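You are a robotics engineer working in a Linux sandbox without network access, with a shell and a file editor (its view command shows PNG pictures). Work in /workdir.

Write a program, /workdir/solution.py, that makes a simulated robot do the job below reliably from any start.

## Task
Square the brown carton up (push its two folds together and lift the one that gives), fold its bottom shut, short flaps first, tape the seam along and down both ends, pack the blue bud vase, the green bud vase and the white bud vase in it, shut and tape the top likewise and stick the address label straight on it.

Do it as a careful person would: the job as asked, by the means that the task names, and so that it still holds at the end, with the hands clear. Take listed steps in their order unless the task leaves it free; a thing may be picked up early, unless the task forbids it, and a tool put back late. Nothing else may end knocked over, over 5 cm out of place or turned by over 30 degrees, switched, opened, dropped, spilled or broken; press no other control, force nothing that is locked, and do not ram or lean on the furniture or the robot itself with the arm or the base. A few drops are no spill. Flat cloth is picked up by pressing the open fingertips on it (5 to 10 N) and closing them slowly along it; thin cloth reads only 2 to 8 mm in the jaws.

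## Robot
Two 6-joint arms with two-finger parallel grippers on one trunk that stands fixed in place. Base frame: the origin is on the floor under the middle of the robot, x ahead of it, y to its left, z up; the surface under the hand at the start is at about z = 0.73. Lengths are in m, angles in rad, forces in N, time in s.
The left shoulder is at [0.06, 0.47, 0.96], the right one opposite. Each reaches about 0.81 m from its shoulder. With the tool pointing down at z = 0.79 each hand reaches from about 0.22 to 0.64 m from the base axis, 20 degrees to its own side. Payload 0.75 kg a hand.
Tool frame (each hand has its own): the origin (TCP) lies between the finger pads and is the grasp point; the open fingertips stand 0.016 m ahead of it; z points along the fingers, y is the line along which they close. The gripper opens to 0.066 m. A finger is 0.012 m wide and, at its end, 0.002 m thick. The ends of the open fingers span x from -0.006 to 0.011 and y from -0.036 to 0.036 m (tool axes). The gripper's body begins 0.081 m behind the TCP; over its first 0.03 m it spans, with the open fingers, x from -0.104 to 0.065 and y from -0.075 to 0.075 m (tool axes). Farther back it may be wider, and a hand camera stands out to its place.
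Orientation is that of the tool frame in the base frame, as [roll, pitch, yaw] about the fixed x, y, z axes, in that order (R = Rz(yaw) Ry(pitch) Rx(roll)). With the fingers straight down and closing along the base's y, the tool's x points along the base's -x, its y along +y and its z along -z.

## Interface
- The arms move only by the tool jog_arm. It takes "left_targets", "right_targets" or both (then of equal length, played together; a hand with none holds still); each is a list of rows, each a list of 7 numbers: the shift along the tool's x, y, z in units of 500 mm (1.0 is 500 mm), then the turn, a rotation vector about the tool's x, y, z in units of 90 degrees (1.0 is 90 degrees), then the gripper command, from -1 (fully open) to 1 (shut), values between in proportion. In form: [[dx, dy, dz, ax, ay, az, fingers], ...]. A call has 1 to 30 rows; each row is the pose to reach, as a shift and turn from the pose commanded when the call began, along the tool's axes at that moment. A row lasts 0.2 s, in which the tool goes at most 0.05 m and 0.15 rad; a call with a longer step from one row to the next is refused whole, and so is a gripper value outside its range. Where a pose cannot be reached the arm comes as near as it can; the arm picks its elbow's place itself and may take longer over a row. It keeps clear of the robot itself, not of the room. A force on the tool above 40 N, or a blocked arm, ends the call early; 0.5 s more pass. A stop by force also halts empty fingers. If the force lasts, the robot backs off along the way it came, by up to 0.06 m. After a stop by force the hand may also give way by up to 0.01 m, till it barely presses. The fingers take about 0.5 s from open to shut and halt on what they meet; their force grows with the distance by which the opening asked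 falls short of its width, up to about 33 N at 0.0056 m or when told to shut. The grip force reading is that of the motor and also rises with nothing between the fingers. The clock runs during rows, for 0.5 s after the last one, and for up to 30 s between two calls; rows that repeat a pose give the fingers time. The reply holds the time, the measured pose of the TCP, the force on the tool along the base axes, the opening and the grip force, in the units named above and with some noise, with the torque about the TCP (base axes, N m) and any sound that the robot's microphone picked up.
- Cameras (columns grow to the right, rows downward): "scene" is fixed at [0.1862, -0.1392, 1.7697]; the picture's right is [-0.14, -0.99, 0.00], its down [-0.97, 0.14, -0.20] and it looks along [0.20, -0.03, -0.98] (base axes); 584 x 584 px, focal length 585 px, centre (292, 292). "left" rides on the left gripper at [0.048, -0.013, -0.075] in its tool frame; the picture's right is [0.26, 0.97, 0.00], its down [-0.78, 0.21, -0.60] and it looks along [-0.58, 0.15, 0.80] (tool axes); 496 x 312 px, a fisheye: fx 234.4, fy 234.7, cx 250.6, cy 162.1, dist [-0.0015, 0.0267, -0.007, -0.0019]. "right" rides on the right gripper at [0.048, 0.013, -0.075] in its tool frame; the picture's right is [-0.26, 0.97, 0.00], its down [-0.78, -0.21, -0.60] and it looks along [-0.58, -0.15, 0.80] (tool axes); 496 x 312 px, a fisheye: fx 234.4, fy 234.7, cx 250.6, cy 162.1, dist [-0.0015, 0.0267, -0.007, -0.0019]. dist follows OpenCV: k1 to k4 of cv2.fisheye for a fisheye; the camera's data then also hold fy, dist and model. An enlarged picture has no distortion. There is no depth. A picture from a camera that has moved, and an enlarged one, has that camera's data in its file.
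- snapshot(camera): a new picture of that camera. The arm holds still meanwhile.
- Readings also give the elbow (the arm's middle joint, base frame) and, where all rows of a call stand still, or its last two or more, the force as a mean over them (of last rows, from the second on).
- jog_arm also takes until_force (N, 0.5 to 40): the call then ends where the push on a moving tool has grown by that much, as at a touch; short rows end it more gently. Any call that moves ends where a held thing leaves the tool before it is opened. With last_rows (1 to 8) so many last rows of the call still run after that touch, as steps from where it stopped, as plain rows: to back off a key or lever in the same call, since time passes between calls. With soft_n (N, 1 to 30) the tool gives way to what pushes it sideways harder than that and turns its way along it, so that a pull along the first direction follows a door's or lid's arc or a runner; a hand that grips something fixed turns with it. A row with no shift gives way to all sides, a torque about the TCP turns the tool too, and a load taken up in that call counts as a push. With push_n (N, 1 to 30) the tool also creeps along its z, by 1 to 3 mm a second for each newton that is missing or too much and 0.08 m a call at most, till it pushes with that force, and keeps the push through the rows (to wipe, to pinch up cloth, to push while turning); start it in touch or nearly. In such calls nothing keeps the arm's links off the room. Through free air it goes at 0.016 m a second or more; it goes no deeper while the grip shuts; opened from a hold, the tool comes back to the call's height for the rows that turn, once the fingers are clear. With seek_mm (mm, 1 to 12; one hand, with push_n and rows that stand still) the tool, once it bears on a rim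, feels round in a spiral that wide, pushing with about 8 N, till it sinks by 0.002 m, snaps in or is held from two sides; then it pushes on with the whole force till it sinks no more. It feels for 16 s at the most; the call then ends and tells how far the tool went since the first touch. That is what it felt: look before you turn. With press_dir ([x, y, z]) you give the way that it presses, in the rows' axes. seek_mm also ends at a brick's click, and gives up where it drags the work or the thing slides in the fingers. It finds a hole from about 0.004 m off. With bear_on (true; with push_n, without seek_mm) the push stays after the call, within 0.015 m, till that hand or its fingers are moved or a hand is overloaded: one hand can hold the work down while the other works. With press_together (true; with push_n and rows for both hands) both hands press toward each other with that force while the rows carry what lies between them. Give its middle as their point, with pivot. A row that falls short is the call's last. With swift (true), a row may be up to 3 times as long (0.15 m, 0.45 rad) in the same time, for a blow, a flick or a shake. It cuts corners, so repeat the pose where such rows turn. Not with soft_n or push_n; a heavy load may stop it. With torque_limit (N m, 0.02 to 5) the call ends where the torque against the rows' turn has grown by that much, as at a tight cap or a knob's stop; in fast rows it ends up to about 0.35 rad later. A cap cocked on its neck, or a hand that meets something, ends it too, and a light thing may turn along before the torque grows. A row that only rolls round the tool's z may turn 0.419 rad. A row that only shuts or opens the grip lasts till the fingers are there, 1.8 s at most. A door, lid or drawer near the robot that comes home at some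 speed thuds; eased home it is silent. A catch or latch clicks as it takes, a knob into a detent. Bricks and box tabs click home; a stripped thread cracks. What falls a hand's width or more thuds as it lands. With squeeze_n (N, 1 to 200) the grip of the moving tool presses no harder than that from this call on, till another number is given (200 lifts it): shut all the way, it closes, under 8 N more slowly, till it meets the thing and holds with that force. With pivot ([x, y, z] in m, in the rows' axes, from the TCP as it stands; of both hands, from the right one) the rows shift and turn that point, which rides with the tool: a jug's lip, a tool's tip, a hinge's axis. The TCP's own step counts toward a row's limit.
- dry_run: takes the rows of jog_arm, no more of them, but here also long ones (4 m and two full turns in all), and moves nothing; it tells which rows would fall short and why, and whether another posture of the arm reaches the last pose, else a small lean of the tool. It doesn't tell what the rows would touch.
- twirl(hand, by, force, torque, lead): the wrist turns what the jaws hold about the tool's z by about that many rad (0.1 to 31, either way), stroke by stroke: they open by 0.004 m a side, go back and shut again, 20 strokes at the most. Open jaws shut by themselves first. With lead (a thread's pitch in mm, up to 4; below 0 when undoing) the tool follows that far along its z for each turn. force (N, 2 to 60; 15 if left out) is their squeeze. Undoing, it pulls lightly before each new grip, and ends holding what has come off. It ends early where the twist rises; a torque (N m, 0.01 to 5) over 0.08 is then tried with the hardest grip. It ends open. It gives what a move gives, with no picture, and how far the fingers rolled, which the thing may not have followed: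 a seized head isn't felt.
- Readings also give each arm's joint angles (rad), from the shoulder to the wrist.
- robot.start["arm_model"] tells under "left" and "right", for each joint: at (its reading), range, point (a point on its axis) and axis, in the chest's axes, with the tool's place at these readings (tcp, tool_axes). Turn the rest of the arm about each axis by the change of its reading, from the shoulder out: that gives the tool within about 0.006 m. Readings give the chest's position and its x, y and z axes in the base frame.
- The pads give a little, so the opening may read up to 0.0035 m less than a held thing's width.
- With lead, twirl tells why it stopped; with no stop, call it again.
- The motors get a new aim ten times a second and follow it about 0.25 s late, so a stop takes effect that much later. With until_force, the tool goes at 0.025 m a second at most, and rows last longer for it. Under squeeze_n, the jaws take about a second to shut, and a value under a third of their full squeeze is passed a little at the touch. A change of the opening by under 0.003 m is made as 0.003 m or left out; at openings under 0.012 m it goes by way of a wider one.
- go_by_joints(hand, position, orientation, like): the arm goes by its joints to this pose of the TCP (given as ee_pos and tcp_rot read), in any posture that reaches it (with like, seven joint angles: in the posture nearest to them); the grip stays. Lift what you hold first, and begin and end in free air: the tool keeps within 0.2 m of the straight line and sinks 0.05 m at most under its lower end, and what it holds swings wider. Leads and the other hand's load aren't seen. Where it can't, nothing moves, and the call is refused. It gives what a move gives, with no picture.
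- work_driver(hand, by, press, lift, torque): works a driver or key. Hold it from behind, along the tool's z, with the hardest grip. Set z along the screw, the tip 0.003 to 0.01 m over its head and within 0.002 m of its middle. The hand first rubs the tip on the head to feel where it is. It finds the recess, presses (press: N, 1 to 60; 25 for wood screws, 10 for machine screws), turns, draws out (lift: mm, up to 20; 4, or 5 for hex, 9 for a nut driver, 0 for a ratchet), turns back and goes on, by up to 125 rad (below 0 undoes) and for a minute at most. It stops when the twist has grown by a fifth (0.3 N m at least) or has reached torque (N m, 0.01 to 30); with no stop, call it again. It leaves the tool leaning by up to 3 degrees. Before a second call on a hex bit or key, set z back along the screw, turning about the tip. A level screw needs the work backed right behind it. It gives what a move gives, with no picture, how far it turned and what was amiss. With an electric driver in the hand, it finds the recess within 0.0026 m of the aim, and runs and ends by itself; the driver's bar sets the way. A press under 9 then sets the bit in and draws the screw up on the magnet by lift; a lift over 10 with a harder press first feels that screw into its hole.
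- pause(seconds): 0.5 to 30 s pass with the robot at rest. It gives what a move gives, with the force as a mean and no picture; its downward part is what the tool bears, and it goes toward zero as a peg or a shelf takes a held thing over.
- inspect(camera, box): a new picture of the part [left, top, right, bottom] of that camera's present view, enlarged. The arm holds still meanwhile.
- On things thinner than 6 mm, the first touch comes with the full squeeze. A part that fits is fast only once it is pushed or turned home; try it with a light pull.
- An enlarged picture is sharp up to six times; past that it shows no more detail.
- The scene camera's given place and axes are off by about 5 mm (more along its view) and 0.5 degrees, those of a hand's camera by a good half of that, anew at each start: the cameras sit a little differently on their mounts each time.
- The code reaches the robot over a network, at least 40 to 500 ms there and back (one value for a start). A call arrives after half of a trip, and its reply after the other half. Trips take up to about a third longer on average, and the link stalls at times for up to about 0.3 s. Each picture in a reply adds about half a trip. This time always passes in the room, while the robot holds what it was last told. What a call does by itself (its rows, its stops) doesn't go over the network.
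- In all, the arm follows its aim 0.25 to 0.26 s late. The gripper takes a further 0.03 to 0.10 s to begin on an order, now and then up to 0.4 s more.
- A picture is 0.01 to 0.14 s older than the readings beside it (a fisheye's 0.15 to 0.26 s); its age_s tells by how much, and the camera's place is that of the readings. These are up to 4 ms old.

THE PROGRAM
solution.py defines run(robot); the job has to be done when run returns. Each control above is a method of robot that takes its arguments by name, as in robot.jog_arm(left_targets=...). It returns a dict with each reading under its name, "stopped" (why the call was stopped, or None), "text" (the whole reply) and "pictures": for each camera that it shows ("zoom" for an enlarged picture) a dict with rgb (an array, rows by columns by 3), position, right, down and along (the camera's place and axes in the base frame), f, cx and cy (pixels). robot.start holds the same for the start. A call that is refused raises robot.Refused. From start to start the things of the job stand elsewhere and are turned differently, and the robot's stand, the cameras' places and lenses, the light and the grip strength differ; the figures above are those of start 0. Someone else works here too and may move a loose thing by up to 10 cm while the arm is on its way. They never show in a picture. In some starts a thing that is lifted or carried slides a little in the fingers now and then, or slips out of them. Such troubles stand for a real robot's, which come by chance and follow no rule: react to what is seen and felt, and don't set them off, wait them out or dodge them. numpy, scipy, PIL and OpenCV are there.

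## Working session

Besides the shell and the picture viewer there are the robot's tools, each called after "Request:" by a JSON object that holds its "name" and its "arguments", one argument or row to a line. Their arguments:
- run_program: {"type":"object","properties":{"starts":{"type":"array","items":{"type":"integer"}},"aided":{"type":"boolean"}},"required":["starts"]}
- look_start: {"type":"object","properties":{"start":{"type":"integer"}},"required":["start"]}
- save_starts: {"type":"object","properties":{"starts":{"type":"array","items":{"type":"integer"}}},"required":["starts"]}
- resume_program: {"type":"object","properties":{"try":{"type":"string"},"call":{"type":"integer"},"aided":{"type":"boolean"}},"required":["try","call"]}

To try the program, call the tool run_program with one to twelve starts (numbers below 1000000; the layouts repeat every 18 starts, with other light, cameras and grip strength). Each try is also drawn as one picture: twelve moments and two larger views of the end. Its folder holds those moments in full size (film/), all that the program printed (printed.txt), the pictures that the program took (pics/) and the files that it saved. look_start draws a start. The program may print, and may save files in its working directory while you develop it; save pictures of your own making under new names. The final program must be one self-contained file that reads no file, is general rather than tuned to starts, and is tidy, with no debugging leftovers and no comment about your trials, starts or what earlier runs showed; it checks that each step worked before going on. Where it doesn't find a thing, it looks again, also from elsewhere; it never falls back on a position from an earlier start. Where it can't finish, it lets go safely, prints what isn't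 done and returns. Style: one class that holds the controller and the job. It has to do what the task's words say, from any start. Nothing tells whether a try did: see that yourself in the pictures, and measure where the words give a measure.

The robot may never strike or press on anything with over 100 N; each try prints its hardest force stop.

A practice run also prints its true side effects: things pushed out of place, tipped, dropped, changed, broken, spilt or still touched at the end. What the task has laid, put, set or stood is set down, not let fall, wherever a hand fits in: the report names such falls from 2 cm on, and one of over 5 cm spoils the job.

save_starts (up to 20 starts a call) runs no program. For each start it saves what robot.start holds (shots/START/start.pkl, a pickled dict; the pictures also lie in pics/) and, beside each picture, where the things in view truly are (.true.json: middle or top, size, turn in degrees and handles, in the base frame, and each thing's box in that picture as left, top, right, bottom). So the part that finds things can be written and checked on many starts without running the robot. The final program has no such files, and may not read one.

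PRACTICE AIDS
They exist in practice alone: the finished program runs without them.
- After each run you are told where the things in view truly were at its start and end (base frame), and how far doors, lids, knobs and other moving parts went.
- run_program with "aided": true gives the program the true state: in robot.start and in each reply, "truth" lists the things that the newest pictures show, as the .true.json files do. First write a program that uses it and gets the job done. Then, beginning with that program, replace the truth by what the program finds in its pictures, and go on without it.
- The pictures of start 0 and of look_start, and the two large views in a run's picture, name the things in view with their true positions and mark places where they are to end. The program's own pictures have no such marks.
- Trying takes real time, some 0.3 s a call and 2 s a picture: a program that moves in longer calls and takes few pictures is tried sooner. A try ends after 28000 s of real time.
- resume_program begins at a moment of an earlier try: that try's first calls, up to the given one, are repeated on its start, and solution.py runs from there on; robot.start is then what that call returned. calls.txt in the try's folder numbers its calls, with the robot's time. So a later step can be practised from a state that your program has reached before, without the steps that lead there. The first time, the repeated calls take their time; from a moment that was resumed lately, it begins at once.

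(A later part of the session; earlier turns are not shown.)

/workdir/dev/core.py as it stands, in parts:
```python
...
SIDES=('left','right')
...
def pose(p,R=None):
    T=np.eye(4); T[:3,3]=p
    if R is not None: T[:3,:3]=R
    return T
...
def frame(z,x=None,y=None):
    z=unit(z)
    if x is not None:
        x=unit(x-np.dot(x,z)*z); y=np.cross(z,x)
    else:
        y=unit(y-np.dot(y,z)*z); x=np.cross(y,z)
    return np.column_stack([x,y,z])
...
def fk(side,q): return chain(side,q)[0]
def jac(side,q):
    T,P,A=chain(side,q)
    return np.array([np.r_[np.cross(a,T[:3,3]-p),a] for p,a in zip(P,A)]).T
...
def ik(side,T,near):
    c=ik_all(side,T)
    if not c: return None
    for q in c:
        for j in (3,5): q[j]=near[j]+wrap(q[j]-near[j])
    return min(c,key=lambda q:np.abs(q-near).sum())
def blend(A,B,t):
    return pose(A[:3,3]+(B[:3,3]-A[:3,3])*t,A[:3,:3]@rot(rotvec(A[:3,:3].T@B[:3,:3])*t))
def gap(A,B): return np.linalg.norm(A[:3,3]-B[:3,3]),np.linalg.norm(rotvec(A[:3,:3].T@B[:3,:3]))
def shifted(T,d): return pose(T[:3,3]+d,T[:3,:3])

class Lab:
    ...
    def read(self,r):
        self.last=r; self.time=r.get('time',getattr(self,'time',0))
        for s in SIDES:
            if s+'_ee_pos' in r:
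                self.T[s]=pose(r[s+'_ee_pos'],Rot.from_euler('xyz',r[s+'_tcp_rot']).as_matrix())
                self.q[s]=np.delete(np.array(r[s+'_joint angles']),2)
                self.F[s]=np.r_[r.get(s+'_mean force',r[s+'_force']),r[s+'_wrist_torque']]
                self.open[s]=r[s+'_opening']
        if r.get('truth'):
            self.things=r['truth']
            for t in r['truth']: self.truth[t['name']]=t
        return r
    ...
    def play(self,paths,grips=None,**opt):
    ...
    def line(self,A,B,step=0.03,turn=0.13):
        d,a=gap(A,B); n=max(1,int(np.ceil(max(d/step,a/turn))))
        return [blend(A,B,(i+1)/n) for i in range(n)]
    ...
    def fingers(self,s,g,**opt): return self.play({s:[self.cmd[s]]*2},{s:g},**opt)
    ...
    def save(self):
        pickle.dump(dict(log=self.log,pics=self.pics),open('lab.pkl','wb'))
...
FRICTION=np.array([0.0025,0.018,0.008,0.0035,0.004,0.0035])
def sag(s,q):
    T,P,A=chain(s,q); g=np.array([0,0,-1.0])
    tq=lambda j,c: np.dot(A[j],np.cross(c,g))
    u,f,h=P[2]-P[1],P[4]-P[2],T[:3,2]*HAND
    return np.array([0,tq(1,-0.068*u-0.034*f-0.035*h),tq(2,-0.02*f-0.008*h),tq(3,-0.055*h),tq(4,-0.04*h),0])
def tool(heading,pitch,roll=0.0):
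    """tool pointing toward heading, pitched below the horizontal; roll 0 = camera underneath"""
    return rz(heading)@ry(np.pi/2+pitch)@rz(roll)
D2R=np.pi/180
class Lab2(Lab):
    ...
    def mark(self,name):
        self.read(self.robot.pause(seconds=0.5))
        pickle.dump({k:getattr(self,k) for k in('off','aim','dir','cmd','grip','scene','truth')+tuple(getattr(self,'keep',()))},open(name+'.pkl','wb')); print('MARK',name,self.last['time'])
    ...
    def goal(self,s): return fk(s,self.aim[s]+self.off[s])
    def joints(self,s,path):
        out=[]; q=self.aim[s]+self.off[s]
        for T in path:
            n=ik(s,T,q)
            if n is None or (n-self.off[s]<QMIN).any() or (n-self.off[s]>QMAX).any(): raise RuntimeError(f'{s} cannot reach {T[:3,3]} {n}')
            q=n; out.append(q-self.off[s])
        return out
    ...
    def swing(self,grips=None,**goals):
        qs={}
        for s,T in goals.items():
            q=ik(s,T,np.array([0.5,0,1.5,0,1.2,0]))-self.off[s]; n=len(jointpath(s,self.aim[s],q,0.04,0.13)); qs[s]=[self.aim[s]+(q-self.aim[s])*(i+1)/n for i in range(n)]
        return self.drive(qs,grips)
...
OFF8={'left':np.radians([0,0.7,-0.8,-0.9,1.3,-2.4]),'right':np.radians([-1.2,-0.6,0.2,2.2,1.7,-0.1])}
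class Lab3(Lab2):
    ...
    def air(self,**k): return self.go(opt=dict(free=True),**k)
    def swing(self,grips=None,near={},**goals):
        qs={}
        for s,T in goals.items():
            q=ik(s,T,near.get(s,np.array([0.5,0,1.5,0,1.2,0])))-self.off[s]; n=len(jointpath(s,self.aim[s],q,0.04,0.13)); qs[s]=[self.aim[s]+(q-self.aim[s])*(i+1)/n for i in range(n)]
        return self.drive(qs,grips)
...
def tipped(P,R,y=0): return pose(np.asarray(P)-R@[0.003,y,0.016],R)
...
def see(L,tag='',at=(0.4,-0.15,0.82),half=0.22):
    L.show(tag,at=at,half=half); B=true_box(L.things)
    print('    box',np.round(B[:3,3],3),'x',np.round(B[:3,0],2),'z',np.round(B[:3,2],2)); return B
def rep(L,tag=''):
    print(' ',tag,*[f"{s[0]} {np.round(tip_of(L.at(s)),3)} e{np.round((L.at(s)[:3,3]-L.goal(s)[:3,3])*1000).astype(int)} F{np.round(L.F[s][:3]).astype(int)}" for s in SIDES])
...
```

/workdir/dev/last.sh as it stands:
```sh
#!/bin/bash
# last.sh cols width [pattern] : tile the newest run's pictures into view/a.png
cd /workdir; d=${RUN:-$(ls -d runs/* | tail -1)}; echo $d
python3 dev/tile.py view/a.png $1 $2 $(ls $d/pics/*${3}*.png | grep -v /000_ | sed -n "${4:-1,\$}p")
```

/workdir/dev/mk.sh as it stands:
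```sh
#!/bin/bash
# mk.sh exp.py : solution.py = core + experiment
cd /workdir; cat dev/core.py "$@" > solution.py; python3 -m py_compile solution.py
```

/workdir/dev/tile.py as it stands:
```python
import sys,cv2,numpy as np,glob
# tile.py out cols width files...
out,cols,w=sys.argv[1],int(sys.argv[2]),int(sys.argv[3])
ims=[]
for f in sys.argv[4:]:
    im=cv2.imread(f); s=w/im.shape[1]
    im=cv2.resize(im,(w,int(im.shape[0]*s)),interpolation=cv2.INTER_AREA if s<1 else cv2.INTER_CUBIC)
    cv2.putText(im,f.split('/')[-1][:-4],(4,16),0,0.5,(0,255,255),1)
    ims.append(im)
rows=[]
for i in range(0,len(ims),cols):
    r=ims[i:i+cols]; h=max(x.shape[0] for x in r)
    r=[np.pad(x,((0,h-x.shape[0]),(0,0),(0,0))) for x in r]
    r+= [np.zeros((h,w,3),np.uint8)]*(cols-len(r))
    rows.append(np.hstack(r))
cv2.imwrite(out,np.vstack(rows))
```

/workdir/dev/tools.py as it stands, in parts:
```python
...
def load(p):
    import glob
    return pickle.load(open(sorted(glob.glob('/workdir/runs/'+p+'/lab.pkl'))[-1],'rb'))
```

Request:
{"name": "resume_program", "arguments": {
  "try": "029_start8",
  "call": 35,
  "aided": true
}}

```text
start 8: the program ran to its end; ended at 132 s after 37 calls; force stops 0; side effects: parcel left bottom is still touched; parcel back bottom is still touched; picture: runs/035_start8/film.png
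truly, at the start (base frame, m): brown carton middle [0.401, -0.127, 0.732], turned -82.0 degrees; bud vase middle [0.348, 0.215, 0.777], turned 75.0 degrees; brown carton inside top [0.359, -0.133, 0.798], turned -82.0 degrees; bud vase middle [0.331, 0.12, 0.777], turned 75.0 degrees; bud vase middle [0.42, 0.15, 0.777], turned 75.0 degrees; address label middle [0.538, 0.106, 0.805], turned -89.0 degrees; brown carton left wall middle [0.396, -0.092, 0.738], turned to 2.0 degrees (shut 90.0, open 0.0); brown carton front bottom flap middle [0.321, -0.138, 0.732], turned to 0.0 degrees (shut 90.0, open 0.0); brown carton left bottom flap middle [0.319, -0.103, 0.738], turned to 0.0 degrees (shut 90.0, open 0.0); brown carton back wall middle [0.42, -0.255, 0.74], turned to 178.0 degrees (shut 90.0, open 0.0); brown carton back bottom flap middle [0.339, -0.267, 0.74], turned to 0.0 degrees (shut 90.0, open 0.0); brown carton left top flap middle [0.473, -0.081, 0.738], turned to 0.0 degrees (shut 90.0, open 0.0); brown carton front top flap middle [0.482, -0.115, 0.732], turned to 0.0 degrees (shut 90.0, open 0.0); vase board middle [0.377, 0.157, 0.736], turned -105.0 degrees; brown carton back top flap middle [0.5, -0.244, 0.74], turned to 0.0 degrees (shut 90.0, open 0.0); label feeder middle [0.57, 0.106, 0.767], turned -89.0 degrees
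truly, at the end (base frame, m): brown carton middle [0.392, -0.278, 0.844], turned -19.0 degrees; bud vase middle [0.348, 0.215, 0.777], turned 75.0 degrees; brown carton inside top [0.414, -0.215, 0.886], turned -19.0 degrees; bud vase middle [0.331, 0.12, 0.777], turned 75.0 degrees; bud vase middle [0.42, 0.15, 0.777], turned 75.0 degrees; address label middle [0.538, 0.106, 0.805], turned -89.0 degrees; brown carton left bottom flap middle [0.351, -0.194, 0.887], turned to 91.5 degrees (shut 90.0, open 0.0); brown carton front bottom flap middle [0.401, -0.253, 0.912], turned to 53.0 degrees (shut 90.0, open 0.0); brown carton back bottom flap middle [0.44, -0.155, 0.925], turned to 1.7 degrees (shut 90.0, open 0.0); brown carton left wall middle [0.32, -0.182, 0.844], turned to 87.8 degrees (shut 90.0, open 0.0); brown carton back wall middle [0.441, -0.154, 0.844], turned to 92.2 degrees (shut 90.0, open 0.0); brown carton right bottom flap middle [0.481, -0.238, 0.891], turned to 85.2 degrees (shut 90.0, open 0.0); brown carton left top flap middle [0.32, -0.182, 0.766], turned to -0.0 degrees (shut 90.0, open 0.0); brown carton back top flap middle [0.441, -0.153, 0.763], turned to -0.2 degrees (shut 90.0, open 0.0); brown carton right wall middle [0.512, -0.25, 0.844], turned to 87.8 degrees (shut 90.0, open 0.0); brown carton front top flap middle [0.393, -0.276, 0.763], turned to 3.8 degrees (shut 90.0, open 0.0)
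truly, parts that move: brown carton left wall turns from 90 (shut) to 0 (open) degrees: 2 at the start, 2 to 88 on the way, 87.8 at the end; brown carton front bottom flap turns from 90 (shut) to 0 (open) degrees: 0 at the start, -1.2 to 90.4 on the way, 53 at the end; brown carton left bottom flap turns from 90 (shut) to 0 (open) degrees: 0 at the start, 0 to 102.2 on the way, 91.5 at the end; brown carton back wall turns from 90 (shut) to 0 (open) degrees: 178 at the start, 92 to 178 on the way, 92.2 at the end; brown carton back bottom flap turns from 90 (shut) to 0 (open) degrees: 0 at the start, -7.6 to 9.9 on the way, 1.7 at the end; brown carton left top flap turns from 90 (shut) to 0 (open) degrees: 0 at the start, 0 to 0 on the way, -0 at the end; brown carton front top flap turns from 90 (shut) to 0 (open) degrees: 0 at the start, -1.5 to 3.8 on the way, 3.8 at the end; brown carton back top flap turns from 90 (shut) to 0 (open) degrees: 0 at the start, -0.2 to 4.3 on the way, -0.2 at the end
.]
{'left': 0.0028, 'right': 0.0}
  vise l [ 0.396 -0.113  0.887] e[3 2 2] F[  8 -18  -1] r [ 0.464 -0.224  1.004] e[-2  1 -1] F[-24 -11  -8]
[99.5] : brown carton [0.366, -0.251, 0.844] yaw -32.0 tilt 90; bbf=-4 btf=1.4 bw=92.4 fbf=-1.1 ftf=0.1 lbf=90.7 ltf=-0 lw=87.6 rbf=83.6 rw=87.6
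    box [ 0.403 -0.196  0.844] x [ 0.84 -0.54 -0.  ] z [-0.  0. -1.]
MARK vise 100.7
  in l [ 0.405 -0.106  0.888] e[12  9  3] F[10 -9  0] r [ 0.343 -0.206  0.935] e[-1 -1 -4] F[-13 -13   3]
[105.9] : brown carton [0.374, -0.243, 0.844] yaw -32.0 tilt 90; bbf=-3.5 btf=1.4 bw=93 fbf=27.9 ftf=0.1 lbf=90.2 ltf=-0 lw=87 rbf=83.6 rw=87
    box [ 0.412 -0.188  0.844] x [ 0.84 -0.55 -0.  ] z [-0.  0. -1.]
  in l [ 0.406 -0.105  0.889] e[13 10  4] F[ 9 -7  0] r [ 0.354 -0.191  0.92 ] e[ 0 -1 -1] F[-13 -14   6]
[107.6] : brown carton [0.375, -0.243, 0.844] yaw -32.0 tilt 90; bbf=-3.5 btf=1.4 bw=93 fbf=57.9 ftf=-0.7 lbf=90.2 ltf=-0 lw=87 rbf=85.4 rw=87
    box [ 0.413 -0.188  0.844] x [ 0.84 -0.54 -0.  ] z [-0.  0. -1.]
  in l [ 0.407 -0.104  0.888] e[14 10  3] F[ 8 -5  0] r [ 0.362 -0.182  0.9  ] e[3 1 9] F[-2 -7 14]
[109.2] : brown carton [0.377, -0.242, 0.844] yaw -31.0 tilt 90; bbf=-3.4 btf=1.4 bw=93 fbf=90.4 ftf=-1.3 lbf=90.2 ltf=-0 lw=87 rbf=90 rw=87
    box [ 0.415 -0.187  0.844] x [ 0.85 -0.53 -0.  ] z [-0.  0. -1.]
  slid l [ 0.405 -0.106  0.887] e[12  9  2] F[ 8 -9 -1] r [ 0.409 -0.208  0.9  ] e[-7 14 15] F[-21   0  18]
[111.1] : brown carton [0.385, -0.246, 0.844] yaw -28.0 tilt 90; bbf=-3.6 btf=1.1 bw=92 fbf=90.4 ftf=-1.5 lbf=90.5 ltf=-0 lw=88 rbf=90.1 rw=88
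    box [ 0.418 -0.188  0.844] x [ 0.88 -0.48 -0.  ] z [-0. -0. -1.]
  in l [ 0.381 -0.156  0.94 ] e[11  4 11] F[-4 22  1] r [ 0.419 -0.218  0.901] e[ 2  4 16] F[-13  -7  18]
[116.2] : brown carton [0.396, -0.264, 0.844] yaw -19.0 tilt 90; bbf=6.8 btf=2.2 bw=93 fbf=90.4 ftf=0.2 lbf=90 lw=87 rbf=90.1 rtf=-0 rw=87
    box [ 0.421 -0.202  0.844] x [ 0.94 -0.35  0.  ] z [ 0.  0. -1.]
  in l [ 0.385 -0.155  0.903] e[17  8 17] F[ 3  2 12] r [ 0.419 -0.218  0.9  ] e[ 3  3 15] F[-14  -9  19]
[118.3] : brown carton [0.396, -0.265, 0.844] yaw -19.0 tilt 90; bbf=9.6 btf=1.7 bw=92.9 fbf=90.4 ftf=0.7 lbf=90 ltf=-0 lw=87.1 rbf=90.1 rw=87.1
    box [ 0.421 -0.203  0.844] x [ 0.94 -0.34 -0.  ] z [-0. -0. -1.]
[130.4] : brown carton [0.392, -0.278, 0.844] yaw -19.0 tilt 90; bbf=1.7 btf=-0.2 bw=92.2 fbf=53 ftf=3.8 lbf=91 ltf=-0 lw=87.8 rbf=85.2 rw=87.8
    box [ 0.416 -0.216  0.844] x [ 0.94 -0.35 -0.  ] z [-0. -0. -1.]
MARK long 131.6
```

```bash
cd /workdir; bash dev/last.sh 3 340 zoom '8,13p'; grep -n "pause" runs/035_start8/calls.txt
```

```text
runs/035_start8
17:17 24.5 s pause
20:20 41.0 s pause
23:23 47.4 s pause
35:35 65.7 s pause
43:43 91.6 s pause
52:52 100.7 s pause
69:69 129.0 s pause
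72:72 131.6 s pausesed: -e expression #1, char 6: extra characters after command
Traceback (most recent call last):
  File "/workdir/dev/tile.py", line 16, in <module>
    cv2.imwrite(out,np.vstack(rows))
                    ~~~~~~~~~^^^^^^
ValueError: need at least one array to concatenate
```

View /workdir/view/a.png

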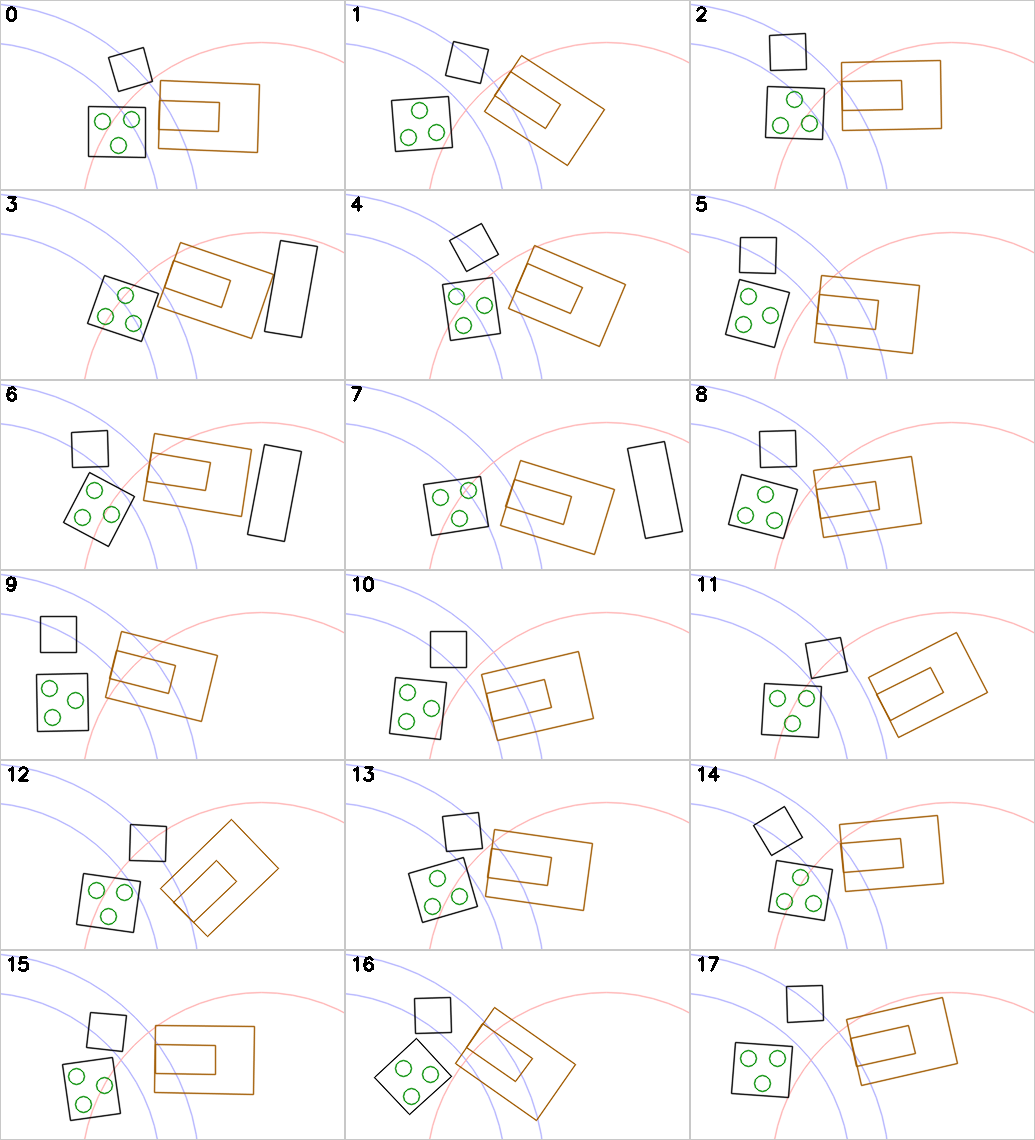

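```bash
cd /workdir; bash dev/last.sh 3 340 zoom '8,13'
```

```text
runs/035_start8
```

View /workdir/view/a.png

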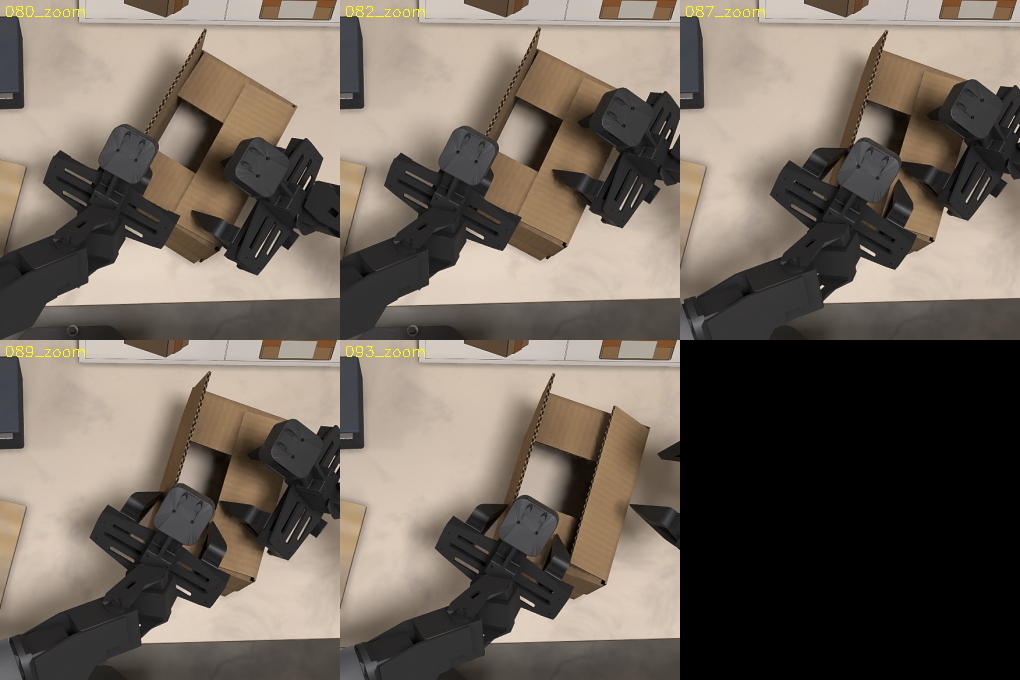

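```bash
cd /workdir
cat > dev/an9.py <<'E'
import sys,glob; sys.path.insert(0,'/workdir/dev')
from core import *
X=[];Y=[]
for f in sorted(glob.glob('runs/0[123]*/lab.pkl')):
    if int(f[5:8])<17: continue
    bad=set()
    for e in pickle.load(open(f,'rb'))['log']:
        r=e['r']
        if r.get('stopped'): break
        for s in SIDES:
            q=np.delete(np.array(r[s+'_joint angles']),2); c=ik(s,e['cmd'][s],q)
            if c is None or abs(q[4])<0.3: continue
            F=np.r_[r[s+'_force'],r[s+'_wrist_torque']]
            X.append(c-q-sag(s,q)); Y.append(-jac(s,q).T@F)
X=np.array(X);Y=np.array(Y); print(len(X))
im=np.full((2*260,3*330,3),255,np.uint8)
for j in range(6):
    x,y=X[:,j],Y[:,j]; m=np.abs(x)>1.5*FRICTION[j]
    A=np.c_[x[m],np.sign(x[m])]; k=np.linalg.lstsq(A,y[m],rcond=None)[0]; print(j,m.sum(),k,np.polyfit(x,y,1),np.abs(x).max(),np.abs(y).max())
    ox,oy=165+330*(j%3),130+260*(j//3); sx=155/np.percentile(np.abs(x),99.5); sy=120/np.abs(y).max()
    cv2.line(im,(ox-160,oy),(ox+160,oy),(200,200,200)); cv2.line(im,(ox,oy-125),(ox,oy+125),(200,200,200))
    for a,b in zip(x,y): cv2.circle(im,(int(ox+a*sx),int(oy-b*sy)),1,(0,0,200),-1)
    cv2.putText(im,'j%d x%.3f y%.2f'%(j,155/sx,120/sy),(ox-160,oy-110),0,0.5,(0,0,0))
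cv2.imwrite('view/a.png',im)
E
python3 dev/an9.py
```

```text
481
0 220 [148.1637  -0.4874] [132.988   -0.0883] 0.11417600890498508 14.04019345182102
1 86 [237.6016  -3.9238] [84.4865  0.2767] 0.05206314629537209 10.156311705263905
2 108 [-21.5831   4.025 ] [39.9297 -0.0883] 0.31912381701974235 8.275495566481485
3 217 [0.0794 0.4661] [0.4667 0.3133] 1.265346382749061 5.8480373726751145
4 172 [2.6555 0.1676] [ 3.2212 -0.0739] 0.6902698459540947 5.748587191930417
5 216 [0.0034 0.0397] [ 0.0393 -0.0054] 1.7536312344775442 0.3801219058520556
```

```bash
cd /workdir; sed -i 's/            F=np.r_/            if np.abs(c-q).max()>0.12: continue\n            F=np.r_/' dev/an9.py; python3 dev/an9.py
```

```text
479
0 218 [172.2301  -0.7238] [151.664   -0.2225] 0.11417600890498508 14.04019345182102
1 84 [279.3441  -5.1376] [86.112  0.29 ] 0.05206314629537209 10.156311705263905
2 106 [99.6132  2.0241] [272.1036   0.6464] 0.038685350190504085 8.275495566481485
3 215 [74.8666 -0.4402] [41.9109  0.2091] 0.04670971555668024 5.8480373726751145
4 170 [40.4773 -0.1782] [26.8896 -0.079 ] 0.02191929155216387 5.748587191930417
5 214 [ 7.1842 -0.0414] [ 4.2343 -0.0104] 0.028591490268687014 0.3801219058520556
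```

View /workdir/view/a.png

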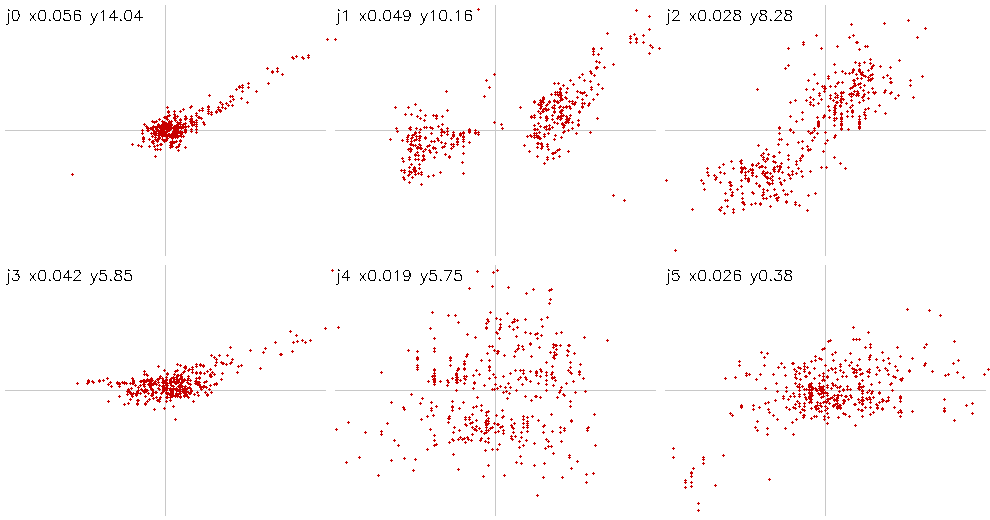

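```bash
cd /workdir
cat >> dev/core.py <<'E'
STIFF=np.array([140,265,227,50,50,15.0])
class Lab4(Lab3):
    keep=['lead','mem','push','load']
    def __init__(self,robot,off=None,state=None):
        self.push={s:np.zeros(3) for s in SIDES}; self.load={s:None for s in SIDES}
        super().__init__(robot,off,state)
    def bend(self,s,q,F):
        J=jac(s,q); w=np.r_[F,0,0,0]
        if self.load[s] is not None:
            m,c=self.load[s]; g=Z*9.81*m; w=w+np.r_[g,np.cross(fk(s,q)[:3,:3]@c,g)]
        return J.T@w/STIFF
    def go(self,step=0.03,turn=0.11,grips=None,opt={},**goals):
        qs={}; Fs={}
        for s,G in goals.items():
            G=G if isinstance(G,list) else [G]; p=[]; f=[]; A=self.goal(s); FA=self.push[s]
            for B in G:
                B,FB=B if isinstance(B,tuple) else (B,np.zeros(3))
                seg=self.line(A,B,step,turn); k=max(len(seg),int(np.linalg.norm(FB-FA)/5)+1)
                p+=[blend(A,B,(i+1)/k) for i in range(k)]; f+=[FA+(FB-FA)*(i+1)/k for i in range(k)]; A,FA=B,FB
            qs[s]=self.joints(s,p); Fs[s]=f
        return self.drive(qs,grips,forces=Fs,**opt)
    def drive(self,qs,grips=None,free=False,forces={},**opt):
        n=max(len(p) for p in qs.values()); P={}; run={}
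        for s,p in qs.items():
            P[s]=[]; run[s]=np.zeros(6); f=forces.get(s,[np.zeros(3)])
            for i in range(n):
                q=p[min(i,len(p)-1)]; self.push[s]=f[min(i,len(f)-1)]
                d=q-self.aim[s]; run[s]=np.where(d*run[s]<0,d,run[s]+d)
                self.dir[s]=np.clip(self.dir[s]+d/0.002,-1,1); self.aim[s]=q; w=(self.dir[s]+1)/2
                P[s].append(fk(s,q+sag(s,q)+self.bend(s,q,self.push[s])+self.lead[s][0]*(1-w)+self.lead[s][1]*w))
        rows={s:[] for s in P}
        for i in range(n):
            prev={s:P[s][i-1] if i else self.cmd[s] for s in P}
            g=np.array([gap(prev[s],P[s][i]) for s in P]).max(0); k=int(max(g[0]/0.048,g[1]/0.145))+1
            for s in P: rows[s]+=[blend(prev[s],P[s][i],(j+1)/k) for j in range(k)]
        r=self.play(rows,grips,**opt)
        if free and not r['stopped']:
            for s in qs:
                e=np.clip(self.aim[s]-self.q[s],-0.01,0.01)
                self.lead[s][0]+=e*(run[s]<-0.005); self.lead[s][1]+=e*(run[s]>0.005)
        extra=[l for l in r['text'].split('\n') if not l.startswith(('left_','right_','time','chest','left joints','right joints','stops so far'))]
        if extra: print('   >>',extra)
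        return r
def top_frame(B):
    """origin: middle of the box at the height of the short hinges; x toward the near end, y toward the right arm, z up"""
    x=B[:3,0]*np.sign(B[1,0]-B[0,0]); return pose(B[:3,3]+Z*0.0445,frame(Z,x=x))
def tp(P,R,y=0): return pose(np.asarray(P)-R@[0.007,y,0.016],R)
def short(a,rho,o): a*=D2R; return 0.10175-rho*np.sin(a)+o*np.cos(a),rho*np.cos(a)+o*np.sin(a)
def long(a,rho,o): a*=D2R; return 0.06675-rho*np.sin(a)+o*np.cos(a),0.0035+rho*np.cos(a)+o*np.sin(a)
E
cat > dev/e20.py <<'E'
def run(robot):
    L=Lab4(robot,OFF8,'/workdir/runs/035_start8/vise.pkl')
    try: go(L)
    finally: L.save()
def go(L):
    F=top_frame(see(L)); psi=np.arctan2(F[1,0],F[0,0]); W=lambda x,y,z: F[:3,3]+F[:3,:3]@[x,y,z]; V=lambda x,y,z: F[:3,:3]@[x,y,z]
    RL=tool(psi-np.pi-3*D2R,40*D2R,0); sy=np.sign(RL[:,1]@F[:3,1]); held=L.goal('left')
    force=lambda a: np.interp(a,[0,25,90],[0,4.2,7]); c=lambda a: np.cos(a*D2R); s=lambda a: np.sin(a*D2R)
    RR=tool(psi-np.pi/2,45*D2R,0)
    def r(a,o=0.002,x=0.045): y,z=long(a,0.05,o); return tp(W(x,y,z),RR),V(0,-c(a),-s(a))*force(a)
    L.swing(right=shifted(r(0,0.03)[0],Z*0.06),grips=dict(right=-1)); L.air(right=r(0,0.015))
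    A=np.linspace(0,92,13); L.go(right=[r(a) for a in A],left=[(held,V(0,c(a),0)*force(a)) for a in A],step=0.012); rep(L,'in'); see(L)
    L.read(L.robot.pause(seconds=8))
    brace=lambda o,f=0: (tp(W(0.05,0.0685+o,-0.012),RR),V(0,-f,0))
    L.go(right=[r(60)[0],r(20)[0],r(0,0.02),brace(0.015),brace(0)],step=0.015); rep(L,'brace'); F=top_frame(see(L))
    L.go(left=held,grips=dict(left=0.3))
    def l(a,o=0.002): y,z=long(a,np.interp(a,[0,45,90],[0.054,0.05,0.036]),o); return tp(W(0.055,-y,z),RL,-sy*0.034),V(0,c(a),-s(a))*force(a)
    L.go(left=shifted(held,Z*0.05)); L.fingers('left',-1)
    L.go(left=l(0,0.004),step=0.015); rep(L,'fork'); see(L); a0=0
    for top in(25,50,92):
        A=np.linspace(a0,top,5); a0=top; L.go(left=[l(a) for a in A],right=[brace(0,force(a)*c(a)*(a<60)) for a in A],step=0.012); rep(L,'in'); see(L)
    L.go(left=(l(90)[0],-Z*20)); L.go(right=[brace(0.02),shifted(brace(0.04)[0],Z*0.08)]); rep(L,'held'); see(L)
    L.mark('long')
E
bash dev/mk.sh dev/e20.py
```

```text
(no output)
```

Request:
{"name": "resume_program", "arguments": {
  "try": "035_start8",
  "call": 52,
  "aided": true
}}

```text
start 8: the program ran to its end; ended at 134 s after 23 calls; force stops 2, the hardest at 40 N; side effects: parcel left bottom is still touched; parcel front bottom is still touched; picture: runs/036_start8/film.png
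truly, at the start (base frame, m): brown carton middle [0.401, -0.127, 0.732], turned -82.0 degrees; bud vase middle [0.348, 0.215, 0.777], turned 75.0 degrees; brown carton inside top [0.359, -0.133, 0.798], turned -82.0 degrees; bud vase middle [0.331, 0.12, 0.777], turned 75.0 degrees; bud vase middle [0.42, 0.15, 0.777], turned 75.0 degrees; address label middle [0.538, 0.106, 0.805], turned -89.0 degrees; brown carton left wall middle [0.396, -0.092, 0.738], turned to 2.0 degrees (shut 90.0, open 0.0); brown carton front bottom flap middle [0.321, -0.138, 0.732], turned to 0.0 degrees (shut 90.0, open 0.0); brown carton left bottom flap middle [0.319, -0.103, 0.738], turned to 0.0 degrees (shut 90.0, open 0.0); brown carton back wall middle [0.42, -0.255, 0.74], turned to 178.0 degrees (shut 90.0, open 0.0); brown carton back bottom flap middle [0.339, -0.267, 0.74], turned to 0.0 degrees (shut 90.0, open 0.0); brown carton left top flap middle [0.473, -0.081, 0.738], turned to 0.0 degrees (shut 90.0, open 0.0); brown carton front top flap middle [0.482, -0.115, 0.732], turned to 0.0 degrees (shut 90.0, open 0.0); vase board middle [0.377, 0.157, 0.736], turned -105.0 degrees; brown carton back top flap middle [0.5, -0.244, 0.74], turned to 0.0 degrees (shut 90.0, open 0.0); label feeder middle [0.57, 0.106, 0.767], turned -89.0 degrees
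truly, at the end (base frame, m): brown carton middle [0.364, -0.267, 0.844], turned -25.0 degrees; bud vase middle [0.348, 0.215, 0.777], turned 75.0 degrees; brown carton inside top [0.392, -0.206, 0.886], turned -25.0 degrees; bud vase middle [0.331, 0.12, 0.777], turned 75.0 degrees; bud vase middle [0.42, 0.15, 0.777], turned 75.0 degrees; address label middle [0.538, 0.106, 0.805], turned -89.0 degrees; brown carton left bottom flap middle [0.331, -0.18, 0.881], turned to 102.8 degrees (shut 90.0, open 0.0); brown carton back bottom flap middle [0.428, -0.144, 0.925], turned to -8.7 degrees (shut 90.0, open 0.0); brown carton left wall middle [0.303, -0.165, 0.844], turned to 87.0 degrees (shut 90.0, open 0.0); brown carton back wall middle [0.426, -0.148, 0.844], turned to 93.0 degrees (shut 90.0, open 0.0); brown carton front bottom flap middle [0.375, -0.244, 0.913], turned to 50.7 degrees (shut 90.0, open 0.0); brown carton right bottom flap middle [0.458, -0.235, 0.892], turned to 84.2 degrees (shut 90.0, open 0.0); brown carton left top flap middle [0.303, -0.165, 0.766], turned to -0.0 degrees (shut 90.0, open 0.0); brown carton back top flap middle [0.426, -0.148, 0.763], turned to 0.5 degrees (shut 90.0, open 0.0); brown carton right wall middle [0.488, -0.25, 0.844], turned to 87.0 degrees (shut 90.0, open 0.0); brown carton front top flap middle [0.366, -0.263, 0.763], turned to 6.7 degrees (shut 90.0, open 0.0)
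truly, parts that move: brown carton left wall turns from 90 (shut) to 0 (open) degrees: 2 at the start, 2 to 87.8 on the way, 87 at the end; brown carton front bottom flap turns from 90 (shut) to 0 (open) degrees: 0 at the start, -1.2 to 90.4 on the way, 50.7 at the end; brown carton left bottom flap turns from 90 (shut) to 0 (open) degrees: 0 at the start, 0 to 102.8 on the way, 102.8 at the end; brown carton back wall turns from 90 (shut) to 0 (open) degrees: 178 at the start, 92.2 to 178 on the way, 93 at the end; brown carton back bottom flap turns from 90 (shut) to 0 (open) degrees: 0 at the start, -21.9 to 0 on the way, -8.7 at the end; brown carton left top flap turns from 90 (shut) to 0 (open) degrees: 0 at the start, 0 to 0 on the way, -0 at the end; brown carton front top flap turns from 90 (shut) to 0 (open) degrees: 0 at the start, -4.1 to 6.7 on the way, 6.7 at the end; brown carton back top flap turns from 90 (shut) to 0 (open) degrees: 0 at the start, 0 to 4.3 on the way, 0.5 at the end
]
[107.8] : brown carton [0.369, -0.246, 0.844] yaw -32.0 tilt 90; bbf=-3.3 btf=2.1 bw=93 fbf=90.4 ftf=-1.1 lbf=90.2 ltf=-0 lw=87 rbf=90.1 rw=87
    box [ 0.407 -0.191  0.844] x [ 0.84 -0.55 -0.  ] z [-0.  0. -1.]
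  brace l [ 0.401 -0.109  0.89 ] e[8 6 5] F[ 4 -3  0] r [ 0.323 -0.226  0.872] e[-2 -2 -7] F[-10 -11   1]
[120.3] : brown carton [0.368, -0.245, 0.844] yaw -33.0 tilt 89; bbf=-3.3 btf=0.5 bw=93 fbf=52.6 ftf=0.3 lbf=90.1 ltf=-0 lw=87 rbf=84.6 rw=87
    box [ 0.407 -0.191  0.845] x [ 0.83 -0.56  0.  ] z [ 0.01  0.01 -1.  ]
  fork l [ 0.413 -0.113  0.956] e[29 17  6] F[-2 30  0] r [ 0.324 -0.227  0.87 ] e[-1 -3 -9] F[ -9 -12   2]
[124.5] : brown carton [0.379, -0.242, 0.855] yaw -34.0 tilt 63; bbf=-19.1 btf=0.5 bw=93.1 fbf=52.1 ftf=0.3 lbf=89.9 ltf=-0 lw=86.9 rbf=84.4 rw=86.9
    box [ 0.415 -0.195  0.885] x [ 0.82 -0.57 -0.03] z [ 0.24  0.39 -0.89]
  in l [ 0.418 -0.124  0.96 ] e[48 26 16] F[ 5 39  5] r [ 0.327 -0.229  0.865] e[ -1 -11 -15] F[-16 -26  -3]
[126.2] : brown carton [0.383, -0.243, 0.85] yaw -36.0 tilt 58; bbf=-21.9 btf=0.5 bw=93.1 fbf=52.1 ftf=0.3 lbf=89.6 ltf=-0 lw=86.9 rbf=84.4 rw=86.8
    box [ 0.421 -0.201  0.885] x [ 0.8  -0.6  -0.06] z [ 0.28  0.45 -0.85]
   >> ['stopped in row 3 (left hand): the force on the tool passed its limit at 40 N (the readings are from after the stop); the commanded pose is now the measured one']
  in l [ 0.422 -0.123  0.959] e[0 0 0] F[  5 -11   2] r [ 0.327 -0.231  0.864] e[0 0 0] F[ 1 -1 -1]
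[127.5] : brown carton [0.379, -0.257, 0.863] yaw -35.0 tilt 68; bbf=-11.1 btf=0.5 bw=93 fbf=51.4 ftf=0.3 lbf=89.6 ltf=-0 lw=87 rbf=84.4 rw=87
    box [ 0.418 -0.209  0.888] x [ 0.8  -0.59 -0.06] z [ 0.18  0.33 -0.93]
   >> ['stopped in row 7 (left hand): the force on the tool passed its limit at 40 N (the readings are from after the stop); the commanded pose is now the measured one']
  in l [ 0.428 -0.126  0.975] e[0 0 0] F[ 0  2 -1] r [ 0.332 -0.227  0.875] e[0 0 0] F[-2 -3 -1]
[129.5] : brown carton [0.382, -0.257, 0.876] yaw -37.0 tilt 67; bbf=-11.8 btf=0.5 bw=93 fbf=51 ftf=0.3 lbf=89.5 ltf=-0 lw=87 rbf=84.3 rw=87
    box [ 0.424 -0.211  0.902] x [ 0.79 -0.61 -0.09] z [ 0.18  0.35 -0.92]
  held l [ 0.362 -0.153  0.884] e[  2  10 -13] F[1 1 9] r [ 0.306 -0.25   0.966] e[0 1 6] F[-1  3 -9]
[132.5] : brown carton [0.364, -0.267, 0.844] yaw -25.0 tilt 90; bbf=-8.7 btf=0.5 bw=93 fbf=50.2 ftf=6.7 lbf=102 ltf=-0 lw=87 rbf=84.1 rw=87
    box [ 0.395 -0.208  0.844] x [ 0.9  -0.43 -0.  ] z [-0.  0. -1.]
MARK long 133.7
```

```bash
cd /workdir; python3 - <<'E'
import pickle,numpy as np
L=pickle.load(open('runs/036_start8/lab.pkl','rb'))
for e in L['log']:
    r=e['r']; print(r['time'],r['left_opening'],r['left_grasp_force'],r['left_ee_pos'],r['left_force'])
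E
bash dev/last.sh 2 480 zoom '3,4'
```

```text
103.2 0.0028 31.9 [0.3832, -0.1091, 0.9036] [5.5, -14.7, 0.2]
104.4 0.0028 33.2 [0.383, -0.1091, 0.9038] [4.7, -13.7, 0.0]
107.8 0.0028 32.9 [0.3875, -0.105, 0.9028] [4.5, -7.2, -1.3]
120.3 0.0028 33.4 [0.3883, -0.1046, 0.9044] [4.3, -2.6, 0.2]
121.2 0.0216 0.1 [0.3967, -0.0994, 0.9048] [7.7, -1.1, -4.0]
122.2 0.0223 0.0 [0.3909, -0.1089, 0.9546] [1.8, 2.6, -8.1]
123.5 0.0649 0.1 [0.4002, -0.1034, 0.9635] [6.0, -3.4, -2.7]
124.5 0.0639 0.0 [0.4005, -0.1094, 0.9718] [-1.9, 30.0, 0.1]
126.2 0.0628 0.0 [0.4055, -0.1209, 0.9749] [4.9, 39.3, 5.3]
127.5 0.0644 0.0 [0.409, -0.1202, 0.9734] [4.6, -11.0, 1.7]
129.5 0.0658 0.0 [0.4157, -0.1229, 0.989] [-0.3, 2.0, -0.9]
131.0 0.0644 0.1 [0.3771, -0.1363, 0.9069] [7.9, 11.9, 12.3]
132.5 0.0658 0.0 [0.3509, -0.1494, 0.8999] [1.1, 1.0, 8.7]
runs/036_start8
```

View /workdir/view/a.png

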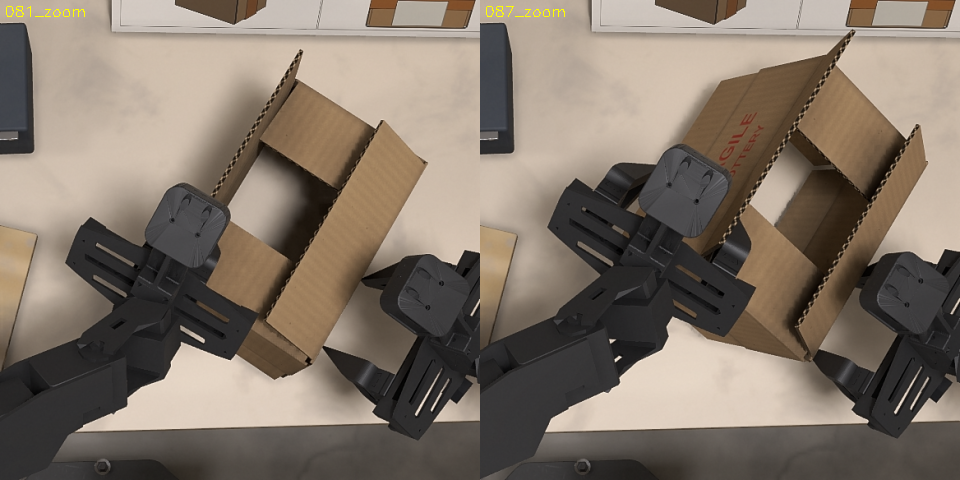

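```bash
cd /workdir
cat >> dev/core.py <<'E'
def shut(L,look=None):
    look=look or (lambda: see(L))
    F=top_frame(look()); psi=np.arctan2(F[1,0],F[0,0]); W=lambda x,y,z: F[:3,3]+F[:3,:3]@[x,y,z]; V=lambda x,y,z: F[:3,:3]@[x,y,z]
    c=lambda a: np.cos(a*D2R); s=lambda a: np.sin(a*D2R); force=lambda a: np.interp(a,[0,25,90,135],[0,4.2,7,9])
    RL=tool(psi-np.pi-3*D2R,40*D2R,0); sy=np.sign(RL[:,1]@F[:3,1])
    def l(a,o=0.002): x,z=short(a,0.045,o); return tp(W(x,-0.009,z),RL,sy*0.034),V(-c(a),0,-s(a))*force(a)*0.7
    def r(a,o=0.003): x,z=short(a,0.042,o); return tipped(W(-x,-0.009,z),tool(psi,np.interp(a,[0,90,135],[64,66,72])*D2R,np.pi/2)),V(c(a),0,-s(a))*force(a)*0.75
    L.swing(left=shifted(l(0,0.03)[0],Z*0.06),right=shifted(r(0,0.02)[0],Z*0.05),grips=dict(left=-1,right=1),near=dict(right=np.array([0.5,0,1.5,0,1.2,-1])))
    L.air(left=l(0,0.015),right=r(0,0.015)); rep(L,'ready')
    A=np.linspace(0,98,12); L.go(left=[l(a) for a in A],right=[r(a) for a in A],step=0.012); rep(L,'in'); look()
    A=np.linspace(98,135,6); L.go(right=[r(a) for a in A],step=0.012); rep(L,'over'); look()
    x,z=short(98,0.045,0.002); Fq=l(98)[1]
    for w in(0.054,0.042,0.03):
        held=tp(W(x,-0.069+w/2,z),RL); L.go(left=(held,Fq),grips=dict(left=1-w/0.033))
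    L.read(L.robot.pause(seconds=14))
    L.go(right=[r(a)[0] for a in np.linspace(135,70,6)]+[shifted(r(70)[0],Z*0.1)],step=0.02); rep(L,'narrow'); F=top_frame(look()); psi=np.arctan2(F[1,0],F[0,0])
    RR=tool(psi-np.pi/2,45*D2R,0)
    def r(a,o=0.002,x=0.05): y,z=long(a,0.05,o); return tp(W(x,y,z),RR),V(0,-c(a),-s(a))*force(a)
    L.swing(right=shifted(r(0,0.03)[0],Z*0.06),grips=dict(right=-0.8)); L.air(right=r(0,0.015))
    A=np.linspace(0,92,13); L.go(right=[r(a) for a in A],left=[(held,Fq+V(0,c(a),0)*force(a)) for a in A],step=0.012); rep(L,'in'); look()
    L.read(L.robot.pause(seconds=8))
    brace=lambda o,f=0: (tp(W(0.05,0.0685+o,-0.012),RR),V(0,-f,0))
    L.go(right=[r(60)[0],r(20)[0],r(0,0.02),brace(0.015),brace(0.002)],step=0.015); rep(L,'brace')
    L.go(left=shifted(held,Z*0.055+V(0,0.008,0))); L.fingers('left',-1); F=top_frame(look())
    def l(a,o=0.002): y,z=long(a,np.interp(a,[0,45,90],[0.054,0.05,0.036]),o); return tp(W(0.055,-y,z),RL,-sy*0.034),V(0,c(a),-s(a))*force(a)
    L.go(left=l(0,0.004),right=brace(0),step=0.015); rep(L,'fork'); look(); a0=0
    for top in(25,50,90):
        A=np.linspace(a0,top,5); a0=top; L.go(left=[l(a) for a in A],right=[brace(0,force(a)*c(a)*(a<60)) for a in A],step=0.012); rep(L,'in'); look()
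    L.go(left=(l(90)[0],-Z*18)); L.go(right=[brace(0.02),shifted(brace(0.04)[0],Z*0.08)]); rep(L,'held'); look()
E
cat > dev/e20.py <<'E'
def run(robot):
    L=Lab4(robot,OFF8,'/workdir/runs/029_start8/stood.pkl')
    try: shut(L); L.mark('long')
    finally: L.save()
E
bash dev/mk.sh dev/e20.py
```

```text
(no output)
```

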